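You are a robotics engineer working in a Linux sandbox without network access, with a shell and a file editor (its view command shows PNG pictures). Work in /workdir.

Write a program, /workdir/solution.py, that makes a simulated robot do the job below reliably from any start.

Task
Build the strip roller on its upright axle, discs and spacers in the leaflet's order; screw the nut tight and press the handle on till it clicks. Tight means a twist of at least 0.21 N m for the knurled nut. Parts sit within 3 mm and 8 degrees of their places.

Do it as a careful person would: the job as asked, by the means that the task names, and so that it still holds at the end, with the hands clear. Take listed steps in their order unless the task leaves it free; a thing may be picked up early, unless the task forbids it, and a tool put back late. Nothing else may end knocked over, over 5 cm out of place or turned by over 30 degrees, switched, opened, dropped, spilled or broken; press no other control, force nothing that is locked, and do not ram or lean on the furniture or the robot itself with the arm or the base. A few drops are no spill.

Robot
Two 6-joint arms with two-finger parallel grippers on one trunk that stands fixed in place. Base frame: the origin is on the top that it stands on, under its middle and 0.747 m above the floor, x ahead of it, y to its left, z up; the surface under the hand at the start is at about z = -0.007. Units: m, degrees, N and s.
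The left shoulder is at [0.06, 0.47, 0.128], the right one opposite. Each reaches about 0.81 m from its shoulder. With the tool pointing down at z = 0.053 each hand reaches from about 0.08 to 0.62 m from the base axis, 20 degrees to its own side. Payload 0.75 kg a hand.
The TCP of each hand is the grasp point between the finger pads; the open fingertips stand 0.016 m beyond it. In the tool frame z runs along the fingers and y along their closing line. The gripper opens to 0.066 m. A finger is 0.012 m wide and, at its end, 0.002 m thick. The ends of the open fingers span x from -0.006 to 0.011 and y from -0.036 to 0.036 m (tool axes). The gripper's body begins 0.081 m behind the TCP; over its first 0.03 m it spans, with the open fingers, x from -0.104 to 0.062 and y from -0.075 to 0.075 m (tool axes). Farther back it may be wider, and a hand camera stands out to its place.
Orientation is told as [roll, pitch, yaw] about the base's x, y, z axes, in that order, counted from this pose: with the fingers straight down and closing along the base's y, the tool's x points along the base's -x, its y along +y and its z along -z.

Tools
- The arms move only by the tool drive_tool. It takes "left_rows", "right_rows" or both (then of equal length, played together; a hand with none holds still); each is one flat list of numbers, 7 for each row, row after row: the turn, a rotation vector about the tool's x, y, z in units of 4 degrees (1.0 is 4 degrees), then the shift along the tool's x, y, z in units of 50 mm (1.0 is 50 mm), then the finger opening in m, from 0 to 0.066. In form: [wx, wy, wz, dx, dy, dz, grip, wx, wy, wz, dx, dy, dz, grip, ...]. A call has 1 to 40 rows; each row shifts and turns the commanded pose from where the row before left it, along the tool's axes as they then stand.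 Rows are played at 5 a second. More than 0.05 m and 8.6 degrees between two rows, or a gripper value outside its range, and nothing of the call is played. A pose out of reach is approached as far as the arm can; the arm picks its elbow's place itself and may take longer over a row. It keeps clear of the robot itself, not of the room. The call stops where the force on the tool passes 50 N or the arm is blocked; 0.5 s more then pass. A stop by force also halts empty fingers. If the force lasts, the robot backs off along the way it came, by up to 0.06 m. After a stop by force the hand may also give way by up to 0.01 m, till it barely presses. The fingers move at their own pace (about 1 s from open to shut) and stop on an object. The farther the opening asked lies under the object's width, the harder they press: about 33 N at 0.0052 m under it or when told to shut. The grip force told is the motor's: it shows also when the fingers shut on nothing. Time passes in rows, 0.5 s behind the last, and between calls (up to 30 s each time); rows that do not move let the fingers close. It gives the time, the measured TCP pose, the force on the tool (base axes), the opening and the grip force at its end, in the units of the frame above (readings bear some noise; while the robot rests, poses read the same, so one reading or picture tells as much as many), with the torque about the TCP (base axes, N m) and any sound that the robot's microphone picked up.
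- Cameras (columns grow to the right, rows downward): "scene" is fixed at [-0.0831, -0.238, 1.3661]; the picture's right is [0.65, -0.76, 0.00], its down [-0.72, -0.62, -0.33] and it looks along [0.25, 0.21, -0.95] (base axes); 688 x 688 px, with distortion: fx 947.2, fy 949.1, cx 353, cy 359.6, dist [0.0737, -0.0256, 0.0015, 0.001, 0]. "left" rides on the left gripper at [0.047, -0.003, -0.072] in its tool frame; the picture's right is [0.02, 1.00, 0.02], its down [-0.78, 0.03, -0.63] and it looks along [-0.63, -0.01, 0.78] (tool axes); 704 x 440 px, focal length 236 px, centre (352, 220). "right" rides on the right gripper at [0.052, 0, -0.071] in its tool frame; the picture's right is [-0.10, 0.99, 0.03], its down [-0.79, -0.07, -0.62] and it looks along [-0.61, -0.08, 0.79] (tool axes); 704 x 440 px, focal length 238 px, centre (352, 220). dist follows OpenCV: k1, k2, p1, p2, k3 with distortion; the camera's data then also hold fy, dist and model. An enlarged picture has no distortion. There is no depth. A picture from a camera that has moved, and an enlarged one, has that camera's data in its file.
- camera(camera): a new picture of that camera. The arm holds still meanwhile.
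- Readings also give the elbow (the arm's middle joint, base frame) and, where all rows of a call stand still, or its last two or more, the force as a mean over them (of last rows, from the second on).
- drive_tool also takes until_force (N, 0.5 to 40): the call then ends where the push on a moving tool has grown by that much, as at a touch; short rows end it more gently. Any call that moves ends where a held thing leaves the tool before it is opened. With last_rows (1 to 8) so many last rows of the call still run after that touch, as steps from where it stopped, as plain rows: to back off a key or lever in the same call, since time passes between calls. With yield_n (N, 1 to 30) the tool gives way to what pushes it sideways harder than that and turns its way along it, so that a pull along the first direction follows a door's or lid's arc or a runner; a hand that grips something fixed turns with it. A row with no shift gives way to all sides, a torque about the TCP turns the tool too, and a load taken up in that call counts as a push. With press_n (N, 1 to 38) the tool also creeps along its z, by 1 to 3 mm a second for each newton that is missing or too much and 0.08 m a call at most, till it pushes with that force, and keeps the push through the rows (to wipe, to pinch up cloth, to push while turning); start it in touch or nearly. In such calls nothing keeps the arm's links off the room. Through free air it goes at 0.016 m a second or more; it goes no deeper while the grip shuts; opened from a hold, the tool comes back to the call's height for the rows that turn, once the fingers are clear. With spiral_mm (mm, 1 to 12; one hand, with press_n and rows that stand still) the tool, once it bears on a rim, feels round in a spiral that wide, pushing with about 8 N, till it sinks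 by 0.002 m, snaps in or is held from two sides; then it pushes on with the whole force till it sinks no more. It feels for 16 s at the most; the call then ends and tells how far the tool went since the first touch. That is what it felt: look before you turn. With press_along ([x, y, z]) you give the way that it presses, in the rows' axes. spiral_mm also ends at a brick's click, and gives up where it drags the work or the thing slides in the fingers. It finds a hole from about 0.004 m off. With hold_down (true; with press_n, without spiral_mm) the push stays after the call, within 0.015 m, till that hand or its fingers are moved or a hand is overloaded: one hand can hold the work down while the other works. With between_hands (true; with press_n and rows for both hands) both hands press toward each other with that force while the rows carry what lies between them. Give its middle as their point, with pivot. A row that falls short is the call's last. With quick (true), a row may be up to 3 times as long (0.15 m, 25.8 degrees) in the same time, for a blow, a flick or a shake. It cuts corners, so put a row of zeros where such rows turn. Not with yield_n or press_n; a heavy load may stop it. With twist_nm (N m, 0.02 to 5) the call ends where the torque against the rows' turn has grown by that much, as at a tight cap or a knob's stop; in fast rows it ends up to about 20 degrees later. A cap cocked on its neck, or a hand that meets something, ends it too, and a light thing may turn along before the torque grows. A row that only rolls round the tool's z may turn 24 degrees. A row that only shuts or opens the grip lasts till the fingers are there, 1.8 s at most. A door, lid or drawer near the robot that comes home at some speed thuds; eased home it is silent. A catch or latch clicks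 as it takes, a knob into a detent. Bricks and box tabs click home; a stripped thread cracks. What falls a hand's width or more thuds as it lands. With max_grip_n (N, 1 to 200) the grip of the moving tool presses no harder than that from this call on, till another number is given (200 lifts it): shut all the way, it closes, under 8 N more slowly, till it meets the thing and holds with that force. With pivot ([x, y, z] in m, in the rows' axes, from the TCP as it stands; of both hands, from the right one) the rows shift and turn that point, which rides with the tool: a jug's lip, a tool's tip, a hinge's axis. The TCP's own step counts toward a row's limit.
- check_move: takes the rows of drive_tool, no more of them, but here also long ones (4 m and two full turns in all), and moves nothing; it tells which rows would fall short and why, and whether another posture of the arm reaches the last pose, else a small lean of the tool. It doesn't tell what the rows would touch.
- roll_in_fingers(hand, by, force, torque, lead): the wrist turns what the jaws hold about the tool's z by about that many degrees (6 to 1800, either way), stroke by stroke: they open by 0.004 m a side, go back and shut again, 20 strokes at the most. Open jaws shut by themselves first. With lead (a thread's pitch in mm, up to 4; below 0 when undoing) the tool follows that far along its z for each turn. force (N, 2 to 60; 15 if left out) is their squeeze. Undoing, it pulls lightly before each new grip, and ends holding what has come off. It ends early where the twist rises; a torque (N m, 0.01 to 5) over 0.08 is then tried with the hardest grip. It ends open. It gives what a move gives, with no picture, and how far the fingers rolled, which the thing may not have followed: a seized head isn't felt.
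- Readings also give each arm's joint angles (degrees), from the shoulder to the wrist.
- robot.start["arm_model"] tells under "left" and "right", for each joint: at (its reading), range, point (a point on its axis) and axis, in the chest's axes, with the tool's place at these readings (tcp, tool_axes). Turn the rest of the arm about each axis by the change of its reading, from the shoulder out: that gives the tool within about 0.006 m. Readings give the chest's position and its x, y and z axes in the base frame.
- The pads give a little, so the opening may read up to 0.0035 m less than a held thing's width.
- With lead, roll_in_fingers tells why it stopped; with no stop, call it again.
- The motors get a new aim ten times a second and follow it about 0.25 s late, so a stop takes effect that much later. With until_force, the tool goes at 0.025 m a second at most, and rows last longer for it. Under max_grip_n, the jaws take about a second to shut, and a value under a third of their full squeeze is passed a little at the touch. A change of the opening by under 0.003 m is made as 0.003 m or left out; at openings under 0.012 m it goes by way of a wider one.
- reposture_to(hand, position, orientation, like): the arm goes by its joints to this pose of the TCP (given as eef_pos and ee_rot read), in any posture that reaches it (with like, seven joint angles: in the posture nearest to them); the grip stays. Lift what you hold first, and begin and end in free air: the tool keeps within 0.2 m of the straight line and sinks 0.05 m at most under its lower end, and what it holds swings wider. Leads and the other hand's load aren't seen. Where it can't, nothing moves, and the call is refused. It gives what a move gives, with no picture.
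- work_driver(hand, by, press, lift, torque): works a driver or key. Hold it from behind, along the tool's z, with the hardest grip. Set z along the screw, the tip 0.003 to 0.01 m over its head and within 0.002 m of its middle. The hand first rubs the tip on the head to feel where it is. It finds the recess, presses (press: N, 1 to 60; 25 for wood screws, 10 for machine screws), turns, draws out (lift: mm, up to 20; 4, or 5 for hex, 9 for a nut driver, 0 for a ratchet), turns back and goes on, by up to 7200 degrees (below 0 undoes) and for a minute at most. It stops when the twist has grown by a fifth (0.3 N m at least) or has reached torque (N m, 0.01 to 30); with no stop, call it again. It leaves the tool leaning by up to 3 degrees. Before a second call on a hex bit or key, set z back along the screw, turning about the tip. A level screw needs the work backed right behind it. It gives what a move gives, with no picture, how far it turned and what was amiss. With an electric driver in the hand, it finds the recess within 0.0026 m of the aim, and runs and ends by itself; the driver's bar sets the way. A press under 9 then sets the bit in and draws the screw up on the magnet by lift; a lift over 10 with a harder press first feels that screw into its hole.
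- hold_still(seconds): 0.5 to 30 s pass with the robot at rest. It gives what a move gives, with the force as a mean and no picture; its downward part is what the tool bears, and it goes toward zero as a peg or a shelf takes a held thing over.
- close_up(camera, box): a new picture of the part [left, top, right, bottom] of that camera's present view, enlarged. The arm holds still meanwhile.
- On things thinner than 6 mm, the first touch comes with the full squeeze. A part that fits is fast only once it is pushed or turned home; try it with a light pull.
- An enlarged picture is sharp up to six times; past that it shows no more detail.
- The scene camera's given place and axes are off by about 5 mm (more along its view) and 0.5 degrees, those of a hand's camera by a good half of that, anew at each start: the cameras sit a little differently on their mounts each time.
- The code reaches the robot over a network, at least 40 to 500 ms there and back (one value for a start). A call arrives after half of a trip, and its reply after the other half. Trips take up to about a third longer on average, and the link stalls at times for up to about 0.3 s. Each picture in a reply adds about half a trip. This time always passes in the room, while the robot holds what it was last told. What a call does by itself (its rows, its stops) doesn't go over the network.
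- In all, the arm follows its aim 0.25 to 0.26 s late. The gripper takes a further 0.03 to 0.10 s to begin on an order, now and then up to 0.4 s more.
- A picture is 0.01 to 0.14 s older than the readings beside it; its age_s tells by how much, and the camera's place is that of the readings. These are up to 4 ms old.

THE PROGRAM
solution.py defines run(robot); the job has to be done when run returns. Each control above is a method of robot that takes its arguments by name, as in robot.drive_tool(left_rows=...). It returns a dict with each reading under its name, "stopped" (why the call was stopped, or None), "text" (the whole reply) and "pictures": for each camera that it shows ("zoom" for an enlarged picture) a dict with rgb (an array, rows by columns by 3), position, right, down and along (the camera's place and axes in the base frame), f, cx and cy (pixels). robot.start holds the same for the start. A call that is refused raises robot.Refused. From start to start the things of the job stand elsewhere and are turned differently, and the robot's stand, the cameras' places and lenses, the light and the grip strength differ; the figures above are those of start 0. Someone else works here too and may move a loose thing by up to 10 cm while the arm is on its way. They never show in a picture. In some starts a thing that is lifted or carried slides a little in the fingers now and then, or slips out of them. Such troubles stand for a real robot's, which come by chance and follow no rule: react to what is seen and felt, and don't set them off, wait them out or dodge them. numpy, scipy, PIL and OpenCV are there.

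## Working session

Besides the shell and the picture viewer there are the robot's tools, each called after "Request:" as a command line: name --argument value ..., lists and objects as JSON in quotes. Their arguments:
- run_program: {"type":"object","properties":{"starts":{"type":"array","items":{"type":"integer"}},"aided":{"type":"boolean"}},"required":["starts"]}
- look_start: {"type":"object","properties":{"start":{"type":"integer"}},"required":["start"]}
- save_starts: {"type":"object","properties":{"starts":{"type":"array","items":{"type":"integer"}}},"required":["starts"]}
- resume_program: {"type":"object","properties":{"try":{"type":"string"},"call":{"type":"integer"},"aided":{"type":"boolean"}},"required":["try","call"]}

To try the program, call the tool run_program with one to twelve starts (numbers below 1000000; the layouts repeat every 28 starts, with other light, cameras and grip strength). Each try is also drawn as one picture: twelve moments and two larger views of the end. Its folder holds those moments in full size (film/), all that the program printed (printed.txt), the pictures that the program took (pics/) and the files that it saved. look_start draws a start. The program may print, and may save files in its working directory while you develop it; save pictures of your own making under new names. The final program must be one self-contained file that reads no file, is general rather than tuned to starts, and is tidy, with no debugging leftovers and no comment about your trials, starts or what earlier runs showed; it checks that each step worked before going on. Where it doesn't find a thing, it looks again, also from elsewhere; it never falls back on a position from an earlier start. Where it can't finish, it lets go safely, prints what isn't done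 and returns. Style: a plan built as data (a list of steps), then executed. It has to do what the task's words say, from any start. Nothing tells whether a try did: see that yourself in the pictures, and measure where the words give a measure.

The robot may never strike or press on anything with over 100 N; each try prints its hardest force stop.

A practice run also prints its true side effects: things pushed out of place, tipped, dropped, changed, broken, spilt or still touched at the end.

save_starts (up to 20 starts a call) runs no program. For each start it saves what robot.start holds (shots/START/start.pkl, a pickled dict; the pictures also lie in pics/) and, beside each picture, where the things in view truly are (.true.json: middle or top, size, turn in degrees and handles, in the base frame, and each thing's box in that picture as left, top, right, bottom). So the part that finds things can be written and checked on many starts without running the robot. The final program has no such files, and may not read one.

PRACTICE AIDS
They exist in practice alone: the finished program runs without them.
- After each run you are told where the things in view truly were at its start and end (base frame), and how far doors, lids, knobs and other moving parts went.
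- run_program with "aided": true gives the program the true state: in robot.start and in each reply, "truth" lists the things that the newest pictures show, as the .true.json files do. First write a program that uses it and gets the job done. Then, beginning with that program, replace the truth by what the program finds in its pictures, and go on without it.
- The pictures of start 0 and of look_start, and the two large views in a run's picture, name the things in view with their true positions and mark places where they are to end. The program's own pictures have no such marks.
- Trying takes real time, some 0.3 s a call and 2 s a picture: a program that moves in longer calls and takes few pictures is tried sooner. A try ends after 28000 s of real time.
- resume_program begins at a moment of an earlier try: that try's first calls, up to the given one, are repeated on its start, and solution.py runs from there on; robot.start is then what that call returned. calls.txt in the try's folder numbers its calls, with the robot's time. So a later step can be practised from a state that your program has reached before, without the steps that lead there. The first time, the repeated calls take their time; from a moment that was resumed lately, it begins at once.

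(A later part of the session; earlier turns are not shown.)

```bash
cd /workdir && ls && wc -l src/*.py && cat build.sh dbg.py x3.py
```

```text
__pycache__
build.sh
cache
cs.py
dbg.py
ds.py
fake.py
fit1.py
lib0.py
mont.py
pics
pnp0.py
pnp1.py
runs
shots
sol.py
solution.py
src
start0
t1.py
t10.py
t2.py
t3.py
t4.py
t5.py
t6.py
t7.py
t8.py
t9.py
tr.py
v
x1.py
x2.py
x3.py
  193 src/p1_kinematics.py
  363 src/p2_vision.py
  176 src/p3_map.py
  212 src/p4_room.py
  201 src/p5_motion.py
  122 src/p6_job.py
 1267 total
#!/bin/sh
cd /workdir && cat src/p*.py | grep -v '#DBG$' > sol.py && cat src/p*.py dbg.py $1 > solution.py && python3 -m py_compile solution.py sol.py

import pickle, time, traceback
np.set_printoptions(precision=1,suppress=True,linewidth=200)
LOG=open('log.txt','w') if __name__!='soldbg' else None; SNAP=[]; CALLS=[0,0.0]
def say(*a): print('%d %.0fs'%tuple(CALLS),*[round(float(x),2) if isinstance(x,(float,np.floating)) else x for x in a],file=LOG,flush=True)
def snap(tag,view,**k):
    pic=dict(view.picture); pic['rgb']=cv2.imencode('.png',pic['rgb'])[1]
    with open('snap.pkl','ab') as f: pickle.dump(dict(tag=tag,call=CALLS[0],cam=view.carrier.name,errors=view.carrier.errors.copy(),white=view.carrier.white,width=view.width,pic=pic,**k),f)
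class Rec:
    def __init__(s,r): s.r=r; s.start=r.start; s.Refused=r.Refused; pickle.dump(dict(r.start),open('start.pkl','wb'))
    def __getattr__(s,n):
        def f(**k):
            r=getattr(s.r,n)(**k); CALLS[0]+=1; CALLS[1]=r.get('clock',CALLS[1])
            extra=[l for l in r['text'].split('\n') if l and not l.startswith(('left_','right_','chest','clock','left joints','right joints','truth'))]
            if n not in('camera','close_up') and (extra or r['stopped']): say(n,r['stopped'],extra)
            if 'truth' in r: s.truth=r['truth']
            return r
        return f

def run(robot):
    robot=Rec(robot); w=Workplace(robot); w.survey(); M=w.map
    say('parts',len(M.parts),M.scale,M.table*1e3,read_spacers(w.leaflet,w.views))
    np.save('fix.npy',w.fixtures)
    for hand in w.hands:
        for kind in KIT:
          for k in range(2):
            part=min(M.loose(kind),key=lambda p:abs(norm(p.p-hand.shoulder)-0.42))
            d=[-Z,unit(part.p-hand.shoulder)-0.5*Z][k] if kind!='handle' else part.R[:,2]*(2*k-1)-0.6*Z
            q,sc=w.viewpoint(hand,part.p,0.17,lambda s,q:s@d,0.05)
            if sc<-9: say('noview',hand.name,kind); continue
            w.travel(hand,q); v=hand.look(around(part.p,0.045 if kind in('disc','handle') else 0.028)); snap('part',v,kind=kind,p=part.p,R=part.R,scale=M.scale); M.resight(v)
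            v=hand.look(); M.resight(v)
        for z in (0.0,0.09,0.17):
          for a in (-0.7,0.7):
            t=w.axle.foot+z*Z; d=about(2,a)@unit(t-hand.shoulder)-0.4*Z
            q,sc=w.viewpoint(hand,t,0.18,lambda s,q:s@d)
            if sc<-9: say('noview',hand.name,z); continue
            w.travel(hand,q); v=hand.look(around(t,0.11 if z==0.09 else 0.045)); snap('axle',v,foot=w.axle.foot,tip=w.axle.tip,stand=w.axle.stand,yaw=w.axle.yaw,scale=M.scale)
            v=hand.look(); M.resight(v)
        M.adjust(); say(np.percentile(norm(M.misses[:,:3]),[50,90,99]),M.scale,M.table*1e3)
    w.park()
    pickle.dump(dict(parts=[(p.kind,p.p,p.on_peg) for p in M.parts],S=[(id(k),M.parts.index(p),c.name,row) for (k,p),(c,row) in M.sightings.items() if p in M.parts],C={c.name:(c.errors,c.prior,c.spread) for c in M.carriers},table=M.table,scale=M.scale),open('map.pkl','wb'))
```

```bash
cd /workdir && cat src/p1_kinematics.py src/p2_vision.py
```

```text
"""Builds the strip roller on its upright axle.

The arms' readings are off by millimetres and degrees, so the program first maps the table and
calibrates both arms against that map with their own cameras. It then reads the leaflet, writes
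the job down as a list of steps, and carries them out, checking each one before the next.
"""
import itertools
from dataclasses import dataclass, field
from functools import cached_property

import cv2
import numpy as np
from scipy import ndimage
from scipy.sparse.csgraph import dijkstra
from scipy.spatial import cKDTree
from scipy.spatial.transform import Rotation

# ----------------------------------------------------------------------------- geometry

X, Y, Z = np.eye(3)
DOWN = np.diag([-1.0, 1.0, -1.0])
DEG = np.pi / 180


class Trouble(Exception):
    """Something did not go as planned."""


def rot(vector):
    return Rotation.from_rotvec(vector).as_matrix()


def rotvec(matrix):
    return Rotation.from_matrix(matrix).as_rotvec()


def norm(v):
    return np.linalg.norm(v, axis=-1)


def unit(v):
    return v / (norm(v)[..., None] + 1e-12)


def wrap(angle, period=2 * np.pi):
    return (angle + period / 2) % period - period / 2


def angle_between(a, b):
    return np.arctan2(norm(np.cross(a, b)), np.sum(a * b, axis=-1))


def swing(a, b):
    """The shortest rotation that takes direction a to direction b."""
    return rot(unit(np.cross(a, b) + 1e-9 * X) * angle_between(a, b))


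def about(axis, angle):
    """Rotations about the coordinate axis 0, 1 or 2, for any array of angles."""
    i, j = (axis + 1) % 3, (axis + 2) % 3
    m = np.zeros(np.shape(angle) + (3, 3))
    m[..., axis, axis] = 1
    m[..., i, i] = m[..., j, j] = np.cos(angle)
    m[..., j, i] = np.sin(angle)
    m[..., i, j] = -m[..., j, i]
    return m


def attitude(yaw, lean):
    """Tool axes with a level closing line and the fingers leaning toward the heading yaw."""
    return about(2, yaw) @ about(1, -np.asarray(lean)) @ DOWN


def heading(angle):
    return np.stack([np.cos(angle), np.sin(angle), np.zeros(np.shape(angle))], axis=-1)


def circle(radius, z=0.0, count=48):
    return heading(np.linspace(0, 2 * np.pi, count, endpoint=False)) * radius + z * Z


def lattice(low, high, step):
    """Points that fill a box, at most step apart, as an array with one axis for each direction."""
    axes = [np.linspace(a, b, int(np.ceil((b - a) / step - 1e-6)) + 1) for a, b in zip(low, high)]
    return np.stack(np.meshgrid(*axes, indexing="ij"), axis=-1)


def apply(R, v):
    return (R @ np.asarray(v)[..., None])[..., 0]


# ----------------------------------------------------------------------------- the arms

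UPPER_ARM = np.array([0.05955, 0.0, 0.3])
FOREARM = 0.3
HAND = 0.19975
OPEN = 0.066
TIP = np.array([0.0, 0.0, 0.016])
JOINTS = [0, 1, 3, 4, 5, 6]


class Arm:
    """One arm's kinematics, as read and as corrected by the calibration."""

    def __init__(self, name, start):
        model = start["arm_model"][name]
        self.name, self.white, self.width = name, np.ones(3), OPEN
        self.shoulder = np.add(model["point"][1], np.round(start["chest position"], 3))
        self.side = np.sign(self.shoulder[1])
        mirror = model["axis"][0][2]
        self.signs = np.array([mirror, 1, 1, mirror, 1, mirror])
        self.limits = np.sort(np.radians(model["range"])[JOINTS] * self.signs[:, None], axis=1)
        p, R = self.read_pose(start)
        c, C = picture_pose(start["pictures"][name])
        self.mount = R.T @ (c - p), R.T @ C
        # The errors: joint offsets, shift of the base, turn and shift of the camera on its mount.
        self.spread = np.r_[np.radians([1.5, 1, 1, 4, 3, 4]), [0.006] * 3, [0.3 * DEG] * 3, [0.003] * 3]
        self.prior, self.errors = np.zeros((2, len(self.spread)))

    def read_pose(self, reply):
        R = Rotation.from_euler("xyz", reply[self.name + "_ee_rot"], degrees=True).as_matrix()
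        return np.array(reply[self.name + "_eef_pos"]), R @ DOWN

    def links(self, q):
        """Elbow, wrist, TCP and tool axes for joint angles of any leading shape."""
        q = np.moveaxis(np.asarray(q), -1, 0)
        waist = about(2, q[0])
        fore = waist @ about(1, q[1] + q[2])
        elbow = self.shoulder + waist @ about(1, q[1]) @ UPPER_ARM
        wrist = elbow + FOREARM * fore[..., 2]
        R = fore @ about(2, q[3]) @ about(1, q[4]) @ about(2, q[5])
        return elbow, wrist, wrist + HAND * R[..., 2], R

    def forward(self, q):
        return self.links(q)[2:]

    def inverse(self, p, R):
        """Elbow-up joint angles; not a number where the pose is out of reach."""
        w = p - HAND * R[..., 2] - self.shoulder
        upper, kink = norm(UPPER_ARM), np.arctan2(UPPER_ARM[0], UPPER_ARM[2])
        with np.errstate(invalid="ignore"):
            bend = np.arccos((norm(w) ** 2 - upper ** 2 - FOREARM ** 2) / (2 * upper * FOREARM))
        waist = np.arctan2(w[..., 1], w[..., 0])
        lift = np.arctan2(norm(w[..., :2]), w[..., 2])
        lift = lift - np.arctan2(FOREARM * np.sin(bend), upper + FOREARM * np.cos(bend))
        W = np.swapaxes(about(2, waist) @ about(1, lift + bend), -1, -2) @ R
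        return np.stack([waist, lift - kink, bend + kink,
                         np.arctan2(W[..., 1, 2], W[..., 0, 2]),
                         np.arccos(np.clip(W[..., 2, 2], -1, 1)),
                         np.arctan2(W[..., 2, 1], -W[..., 2, 0])], axis=-1)

    def true_pose(self, q):
        p, R = self.forward(q + self.errors[:6])
        return p + self.errors[6:9], R

    def joints_for(self, p, R):
        """The readings at which the tool truly stands at this pose."""
        return self.inverse(p - self.errors[6:9], R) - self.errors[:6]

    def true_mount(self):
        turn = rot(self.errors[9:12])
        return TIP + turn @ (self.mount[0] + self.errors[12:15] - TIP), turn @ self.mount[1]

    def camera_pose(self, q):
        (p, R), (c, C) = self.true_pose(q), self.true_mount()
        return p + R @ c, R @ C

    def state_of(self, picture):
        c, C = picture_pose(picture)
        R = C @ self.mount[1].T
        return self.inverse(c - R @ self.mount[0], R)


class SceneCamera:
    """The fixed camera, with the same interface as an arm that carries one."""

    def __init__(self, start):
        self.name, self.white, self.width = "scene", np.ones(3), None
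        self.given = picture_pose(start["pictures"]["scene"])
        self.spread = np.r_[[0.5 * DEG] * 3, [0.006] * 3]
        self.prior, self.errors = np.zeros((2, len(self.spread)))

    def camera_pose(self, _state):
        return self.given[0] + self.errors[3:], rot(self.errors[:3]) @ self.given[1]

    def state_of(self, _picture):
        return np.zeros(6)


def picture_pose(picture):
    axes = np.array([picture["right"], picture["down"], picture["along"]], float).T
    return np.array(picture["position"], float), rot(rotvec(axes))


# ----------------------------------------------------------------------------- the kit
# Nominal sizes; the whole kit is larger or smaller by one factor, which is measured.


@dataclass(frozen=True)
class Shape:
    """A part with a bore along its z axis, centred on its middle."""
    radius: float
    height: float
    bore: float
    chamfer: float
    colour: str
    square: bool = False

    @cached_property
    def hull(self):
        half, rings = self.height / 2, []
        for inset, z in ((self.chamfer, half), (0, half - self.chamfer)):
            ring = circle(self.radius - inset)
            if self.square:
                ring = circle(0.4 * self.radius - inset) @ about(2, 0.01)
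                ring += np.sign(ring) * 0.6 * self.radius
            rings += [ring + z * Z, ring - z * Z]
        return np.vstack(rings)

    @cached_property
    def surface(self):
        rim, half = self.hull[96:144:2] * [1, 1, 0], self.height / 2
        return np.vstack([rim + z * Z for z in lattice([-half], [half], 0.008)] + [rim[::2] / 2 + half * Z])


SHAPES = {
    "disc": Shape(0.0273, 0.005, 0.0062, 0.0001, "plain"),
    "narrow spacer": Shape(0.013, 0.012, 0.0058, 0.0005, "orange"),
    "wide spacer": Shape(0.013, 0.024, 0.0058, 0.0005, "green"),
    "collar": Shape(0.016, 0.008, 0.0058, 0.0005, "plain"),
    "nut": Shape(0.0138, 0.011, 0.0045, 0.0005, "yellow"),
    "handle": Shape(0.0125, 0.062, 0.005, 0.0015, "brown", square=True),
}
PEG_SEAT = 0.018

# ----------------------------------------------------------------------------- pictures

# A wedge that holds one finger, in tool axes, with y counted from the finger's inner face.
FINGER_WEDGE = np.array([[-0.003, -0.001, 0.017], [0.009, -0.001, 0.017], [-0.003, 0.004, 0.017],
                         [0.009, 0.004, 0.017], [-0.024, -0.002, -0.066], [0.032, -0.001, -0.066],
                         [-0.024, 0.04, -0.066], [0.024, 0.025, -0.05]])


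class View:
    """A picture, and where its camera stood according to the present calibration."""

    def __init__(self, carrier, picture):
        self.carrier, self.picture, self.key = carrier, picture, object()
        self.state = carrier.state_of(picture)
        self.rgb = np.asarray(picture["rgb"])
        self.f = picture["f"]
        self.centre = np.array([picture["cx"], picture["cy"]]) - 0.5
        self.size = np.array(self.rgb.shape[1::-1])
        self.width = carrier.width
        self.update()

    def update(self):
        self.c, self.C = self.carrier.camera_pose(self.state)
        return self

    def local(self, points):
        return (points - self.c) @ self.C

    def project(self, points):
        v = self.local(points)
        return v[..., :2] / np.maximum(v[..., 2:], 1e-3) * self.f + self.centre

    def rays(self, pixels):
        v = (np.asarray(pixels) - self.centre) / self.f
        return unit(np.concatenate([v, np.ones_like(v[..., :1])], axis=-1) @ self.C.T)

    def on_plane(self, pixels, z):
        d = self.rays(pixels)
        return self.c + d * (z - self.c[2]) / np.minimum(d[..., 2:], -1e-3)

    def shows(self, pixels, margin=0):
        return np.all((pixels >= margin) & (pixels <= self.size - 1 - margin), axis=-1)

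    @cached_property
    def fingers(self):
        """The pixels that the hand's own fingers cover."""
        mask = np.zeros(self.rgb.shape[:2], np.uint8)
        for side in (-1, 1) if self.width is not None else ():
            p, R = self.carrier.true_pose(self.state)
            corners = (FINGER_WEDGE + self.width / 2 * Y) * [1, side, 1] @ R.T + p
            cv2.fillConvexPoly(mask, cv2.convexHull(self.update().project(corners).astype(np.int32)), 1)
        return mask > 0

    def sees(self, points):
        """Whether points lie in the picture and not behind a finger."""
        pixels = self.project(points)
        seen = self.shows(pixels, 2)
        if self.width is None:
            return seen
        p, R = self.carrier.true_pose(self.state)
        u = (pixels * seen[..., None]).astype(int)
        return seen & ~(self.fingers[u[..., 1], u[..., 0]] & (np.abs((points - p) @ R[:, 1]) > self.width / 2 + 0.004))

    def pixel_size(self, point):
        return max(self.local(point)[2], 1e-3) / self.f

    @cached_property
    def tones(self):
        """White-balanced log brightness, red against green, and yellow against blue."""
        image = cv2.GaussianBlur(self.rgb.astype(np.float32), (0, 0), 0.7) / self.carrier.white
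        r, g, b = np.moveaxis(np.log(image + 10), -1, 0)
        return np.dstack([(r + g + b) / 3, r - g, (r + g) / 2 - b]).astype(np.float32)

    def sample(self, pixels):
        grid = np.asarray(pixels, np.float32).reshape(-1, pixels.shape[-2], 2)
        values = cv2.remap(self.tones, grid, None, cv2.INTER_LINEAR, borderMode=cv2.BORDER_REPLICATE)
        return values.reshape(pixels.shape[:-1] + (3,))


def white_of(views):
    """The colour that a camera gives the grey table top."""
    grid = lattice([0.1, -0.4, 0], [0.55, 0.4, 0], 0.015).reshape(-1, 3)
    colours = []
    for view in views:
        u = view.project(grid[view.sees(grid)]).astype(int)
        colours.append(cv2.blur(view.rgb, (5, 5))[u[:, 1], u[:, 0]] + 1.0)
    colours = np.vstack(colours)
    level = colours.mean(axis=1)
    return np.median((colours / level[:, None])[level > 0.6 * np.percentile(level, 85)], axis=0)


def colour_mask(tones, colour):
    red, yellow = tones[..., 1], tones[..., 2]
    strength, hue = np.hypot(red, yellow), np.degrees(np.arctan2(yellow, red))
    if colour == "plain":
        return strength < 0.22
    if colour == "green":
        return (strength > 0.3) & (red < -0.25) & (yellow > 0.35 * red)
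    return (strength > 0.3) & (hue > 15) & (hue < 105)


def blobs(view, colour):
    """Connected patches of one colour family, each as an array of pixels."""
    labels, _ = ndimage.label(colour_mask(view.tones, colour))
    for index, where in enumerate(ndimage.find_objects(labels), 1):
        rows, columns = np.nonzero(labels[where] == index)
        if len(rows) >= 6:
            yield np.c_[columns + where[1].start, rows + where[0].start].astype(float)


# ----------------------------------------------------------------------------- fitting edges

TINTED = np.array([0.35, 1.0, 1.0], np.float32)
NEUTRAL = np.array([1.0, 1.0, 1.0], np.float32)


def outline(view, points, count):
    """Evenly spaced points on the outline of a convex body, with outward picture normals."""
    pixels = view.project(points)
    order = cv2.convexHull(pixels.astype(np.float32), returnPoints=False)[:, 0]
    order = np.r_[order, order[0]]
    steps = np.diff(pixels[order], axis=0)
    along = np.r_[0, np.cumsum(norm(steps) + 1e-9)]
    at = (np.arange(count) + 0.5) / count * along[-1]
    k = np.searchsorted(along, at) - 1
    share = ((at - along[k]) / (along[k + 1] - along[k]))[:, None]
    return (points[order[k]] * (1 - share) + points[order[k + 1]] * share,
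            unit(steps[k][:, ::-1] * [1, -1]))


def segment(view, a, b, count):
    """Points along a straight edge, with their picture normals."""
    points = np.linspace(a, b, count)
    return points, unit((view.project(points + 1e-3 * (b - a)) - view.project(points))[:, ::-1] * [1, -1])


def edge_profiles(view, pixels, normals, reach, weights):
    """Edge strength across each sample, at offsets of up to reach pixels."""
    step = max(0.25, reach / 40)
    half, lag = int(np.ceil(reach / step)), int(np.ceil(1.0 / step))
    offsets = np.arange(-half - lag, half + lag + 1) * step
    line = pixels[:, None] + offsets[None, :, None] * normals[:, None]
    aside = normals[:, None, ::-1] * [1, -1]
    values = sum(view.sample(line + k * aside) for k in (-1, 0, 1)) / 3 * weights
    return offsets[lag:-lag], norm(values[:, 2 * lag:] - values[:, :-2 * lag])


def find_edges(view, pixels, normals, reach, weights):
    """The most likely edge across each sample, and how far it can be trusted (0 to 1)."""
    offsets, strength = edge_profiles(view, pixels, normals, reach, weights)
    middle = strength[:, 1:-1]
    peaks = middle * (middle >= strength[:, :-2]) * (middle >= strength[:, 2:])
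    k = np.argmax(peaks * np.exp(-(offsets[1:-1] / reach) ** 2), axis=1)
    rows = np.arange(len(k))
    before, at, after = strength[rows, k], strength[rows, k + 1], strength[rows, k + 2]
    nudge = np.clip(0.5 * (after - before) / np.maximum(2 * at - before - after, 1e-6), -1, 1)
    found = pixels + (offsets[k + 1] + nudge * (offsets[1] - offsets[0]))[:, None] * normals
    return found, np.clip(peaks[rows, k] / 0.05 - 0.5, 0, 1) * view.shows(found, 2)


def fit_edges(views, model, spread, reach, weights=NEUTRAL):
    """Adjusts a few parameters from zero till the model's edges lie on the pictures' edges.

    model(view, x) gives a function from parameters to sample points, and the samples' normals.
    Returns the parameters and the share of the samples in view that found their edge.
    """
    spread = np.asarray(spread, float)
    x, support = np.zeros(len(spread)), 0.0
    for span in np.geomspace(reach, min(reach, 0.0005), 4).repeat(2):
        rows, gaps, trust, tolerance, shown = [], [], [], [], 0
        for view in views:
            place, normals = model(view, x)
            points = place(x)
            pixels, size = view.project(points), view.pixel_size(points.mean(axis=0))
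            found, good = find_edges(view, pixels, normals, max(span / size, 2.0), weights)
            moves = [view.project(place(x + 0.01 * d)) - pixels for d in np.diag(spread)]
            rows.append(100 * np.sum(np.array(moves) * normals, axis=2).T)
            gaps.append(np.sum((found - pixels) * normals, axis=1))
            seen = view.sees(points)
            trust.append(good * seen)
            tolerance.append(np.full(len(good), max(0.4 * span / size, 0.6)))
            shown += seen.sum()
        J, gap, trust, tolerance = np.vstack(rows), *map(np.concatenate, (gaps, trust, tolerance))
        step = np.zeros(len(x))
        for _ in range(6):
            w = trust / (tolerance ** 2 + (gap - J @ step) ** 2)
            step = np.linalg.solve(J.T * w @ J + np.eye(len(x)), J.T @ (w * gap) - x / spread)
        x = x + step * spread
        support = np.sum(trust * (np.abs(gap - J @ step) < 1.5 * tolerance)) / max(shown, 0.6 * len(gap))
    return x, support


def fit_part(views, kind, scale, p, R, reach, shifts=np.eye(3) * 0.02, turns=()):
    """Fits a part's outline, free to shift along and turn about the given vectors."""
    shape = SHAPES[kind]
    shifts, turns = np.reshape(shifts, (-1, 3)), np.reshape(turns, (-1, 3))

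    def pose(x):
        return p + x[:len(shifts)] @ shifts, rot(x[len(shifts):] @ turns) @ R

    def model(view, x):
        c, C = pose(x)
        points, normals = outline(view, scale * shape.hull @ C.T + c, 101)
        body = (points - c) @ C

        def place(y):
            c, C = pose(y)
            return body @ C.T + c
        return place, normals

    weights = NEUTRAL if shape.colour == "plain" else TINTED
    x, support = fit_edges(views, model, np.ones(len(shifts) + len(turns)), reach, weights)
    return *pose(x), support


# ----------------------------------------------------------------------------- finding parts

TABLE_LOW, TABLE_HIGH = np.array([-0.06, -0.55]), np.array([0.72, 0.68])


def on_table(point):
    return np.all((point[..., :2] > TABLE_LOW) & (point[..., :2] < TABLE_HIGH), axis=-1)


def ring_candidates(view, wanted):
    """Places where two concentric circles show, for each wanted (kind, scale, top height)."""
    cell = 0.001
    xs, ys = (np.arange(a, b, cell, dtype=np.float32) for a, b in zip(TABLE_LOW, TABLE_HIGH))
    coarse = view.shows(view.project(np.dstack(np.meshgrid(xs[::10], ys[::10], 0.0, indexing="ij"))))
    if coarse.sum() < 20:
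        return
    xs, ys = (v[10 * k.min():10 * k.max() + 10] for v, k in zip((xs, ys), np.nonzero(coarse)))
    pixels = view.project(np.dstack(np.meshgrid(xs, ys, 0.0, indexing="ij")))
    image = cv2.GaussianBlur(view.sample(pixels)[..., 0], (0, 0), 0.6)
    gx, gy = np.gradient(image)
    weight = view.shows(pixels, 2) / (gx ** 2 + gy ** 2 + 0.012 ** 2)
    for kind, scale, top in wanted:
        shape = SHAPES[kind]
        grow = scale * view.c[2] / (view.c[2] - top) / cell
        half = int(shape.radius * grow) + 4
        i, j = np.mgrid[-half:half + 1, -half:half + 1]
        bands = [np.exp(-0.5 * ((np.hypot(i, j) - r * grow) / 0.7) ** 2) for r in (shape.radius, shape.bore)]
        kernel = sum(b / b.sum() for b in bands) / 2 * np.exp(2j * np.arctan2(j, i))
        score = (cv2.filter2D((gx ** 2 - gy ** 2) * weight, -1, kernel.real)
                 + cv2.filter2D(2 * gx * gy * weight, -1, kernel.imag))
        for a, b in np.argwhere((score > 0.42) & (score == cv2.dilate(score, np.ones((21, 21))))):
            yield kind, scale, view.on_plane(pixels[a, b], top) - scale * shape.height / 2 * Z, score[a, b]


def yellowness(tones):
    """0 for red, 1 for yellow, whatever the brightness."""
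    red, blue = np.exp(tones[..., 1]), np.exp(tones[..., 1] / 2 - tones[..., 2])
    return (1 - blue) / np.maximum(red - blue, 1e-3)


def face_tones(view, kind, scale, p, R=np.eye(3)):
    shape = SHAPES[kind]
    ring = circle((shape.radius + shape.bore) / 2, shape.height / 2, 24)
    return view.sample(view.project(scale * ring @ R.T + p))


def has_colour(view, kind, scale, p, R=np.eye(3)):
    """Whether the part's top face is evenly of its colour, and its bore stands out from it."""
    shape = SHAPES[kind]
    face = face_tones(view, kind, scale, p, R)
    middle = np.median(face, axis=0)
    inside = np.vstack([circle(k * shape.bore, shape.height / 2, 12) for k in (0.3, 0.7)])
    bore = view.sample(view.project(scale * inside @ R.T + p))
    uneven, contrast = (np.percentile(norm(t - middle), 75) for t in (face, bore))
    return colour_mask(face, shape.colour).mean() > 0.8 and uneven < 0.15 and contrast > max(0.06, 1.5 * uneven)


def align_to_blobs(view, marks, doubt):
    """Pairs known coloured places with patches in a picture whose camera may be turned by doubt.

    marks holds (point, colour, area in square metres); the result maps their indices to rays.
    """
    seen = [(colour, b) for colour in ("orange", "green") for b in blobs(view, colour)]
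    if len(seen) < 2 or len(marks) < 2:
        return {}
    rays = view.rays([b.mean(axis=0) for _, b in seen])
    solid = np.array([len(b) for _, b in seen]) * (rays @ view.C[:, 2]) ** 3 / view.f ** 2
    offsets = np.array([m[0] for m in marks]) - view.c
    aims = unit(offsets)
    ratio = solid * (norm(offsets) ** 2 / [m[2] for m in marks])[:, None]
    alike = np.array([[(m[1] == "green") == (c == "green") for c, _ in seen] for m in marks])
    alike &= (ratio > 0.35) & (ratio < 2.2) & (aims @ rays.T > np.cos(3 * doubt))
    best, best_score = {}, 0.0
    for (i, a), (j, b) in itertools.combinations(np.argwhere(alike), 2):
        apart = norm(aims[i] - aims[j])
        if apart < 0.1 or abs(apart - norm(rays[a] - rays[b])) > 0.03:
            continue
        turn = Rotation.align_vectors(rays[[a, b]], aims[[i, j]])[0]
        miss = np.where(alike, norm(turn.apply(aims)[:, None] - rays), 1.0)
        score = np.exp(-(miss.min(axis=1) / 0.025) ** 2).sum() - 0.2 * (turn.magnitude() / doubt) ** 2
        if score > best_score:
            best = {k: rays[row.argmin()] for k, row in enumerate(miss) if row.min() < 0.03}
            best_score = score
    return best


# The straight pieces of a fingertip's outline, as (x, z) on the plane of its inner face.
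FINGER_OUTLINE = np.array([[[-0.0015, 0.016], [0.0075, 0.016]],
                           [[-0.00215, 0.015], [-0.0055, -0.007]],
                           [[0.0099, 0.012], [0.0156, -0.007]]])


def camera_shift(arm, views):
    """How far the hand's camera sits from its given place, judged by the open fingertips."""
    view = View(arm, dict(views[0].picture, rgb=np.mean([v.rgb for v in views], axis=0)))
    view.c, view.C = arm.mount
    edges = [np.insert(piece, 1, side * OPEN / 2, axis=1) for side in (-1, 1) for piece in FINGER_OUTLINE]
    points, normals = map(np.vstack, zip(*(segment(view, a, b, 16) for a, b in edges)))
    inward = np.repeat(np.tile([-Z, X, -X], (2, 1)), 16, axis=0) * 0.0015
    shifts = np.array(list(itertools.product(np.arange(-0.012, 0.0121, 0.001), np.arange(-0.01, 0.0101, 0.0005),
                                             np.arange(-0.012, 0.0121, 0.001))))
    outside, inside = (view.sample(view.project(points + k * inward - shifts[:, None]))[..., 0] for k in (-1, 1))
    rough = shifts[np.argmax(np.minimum(outside - inside, 0.6).sum(axis=1))]
    fine, support = fit_edges([view], lambda *_: (lambda x: points - rough - x, normals), [0.003] * 3, 0.001)
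    return rough + fine, support
```

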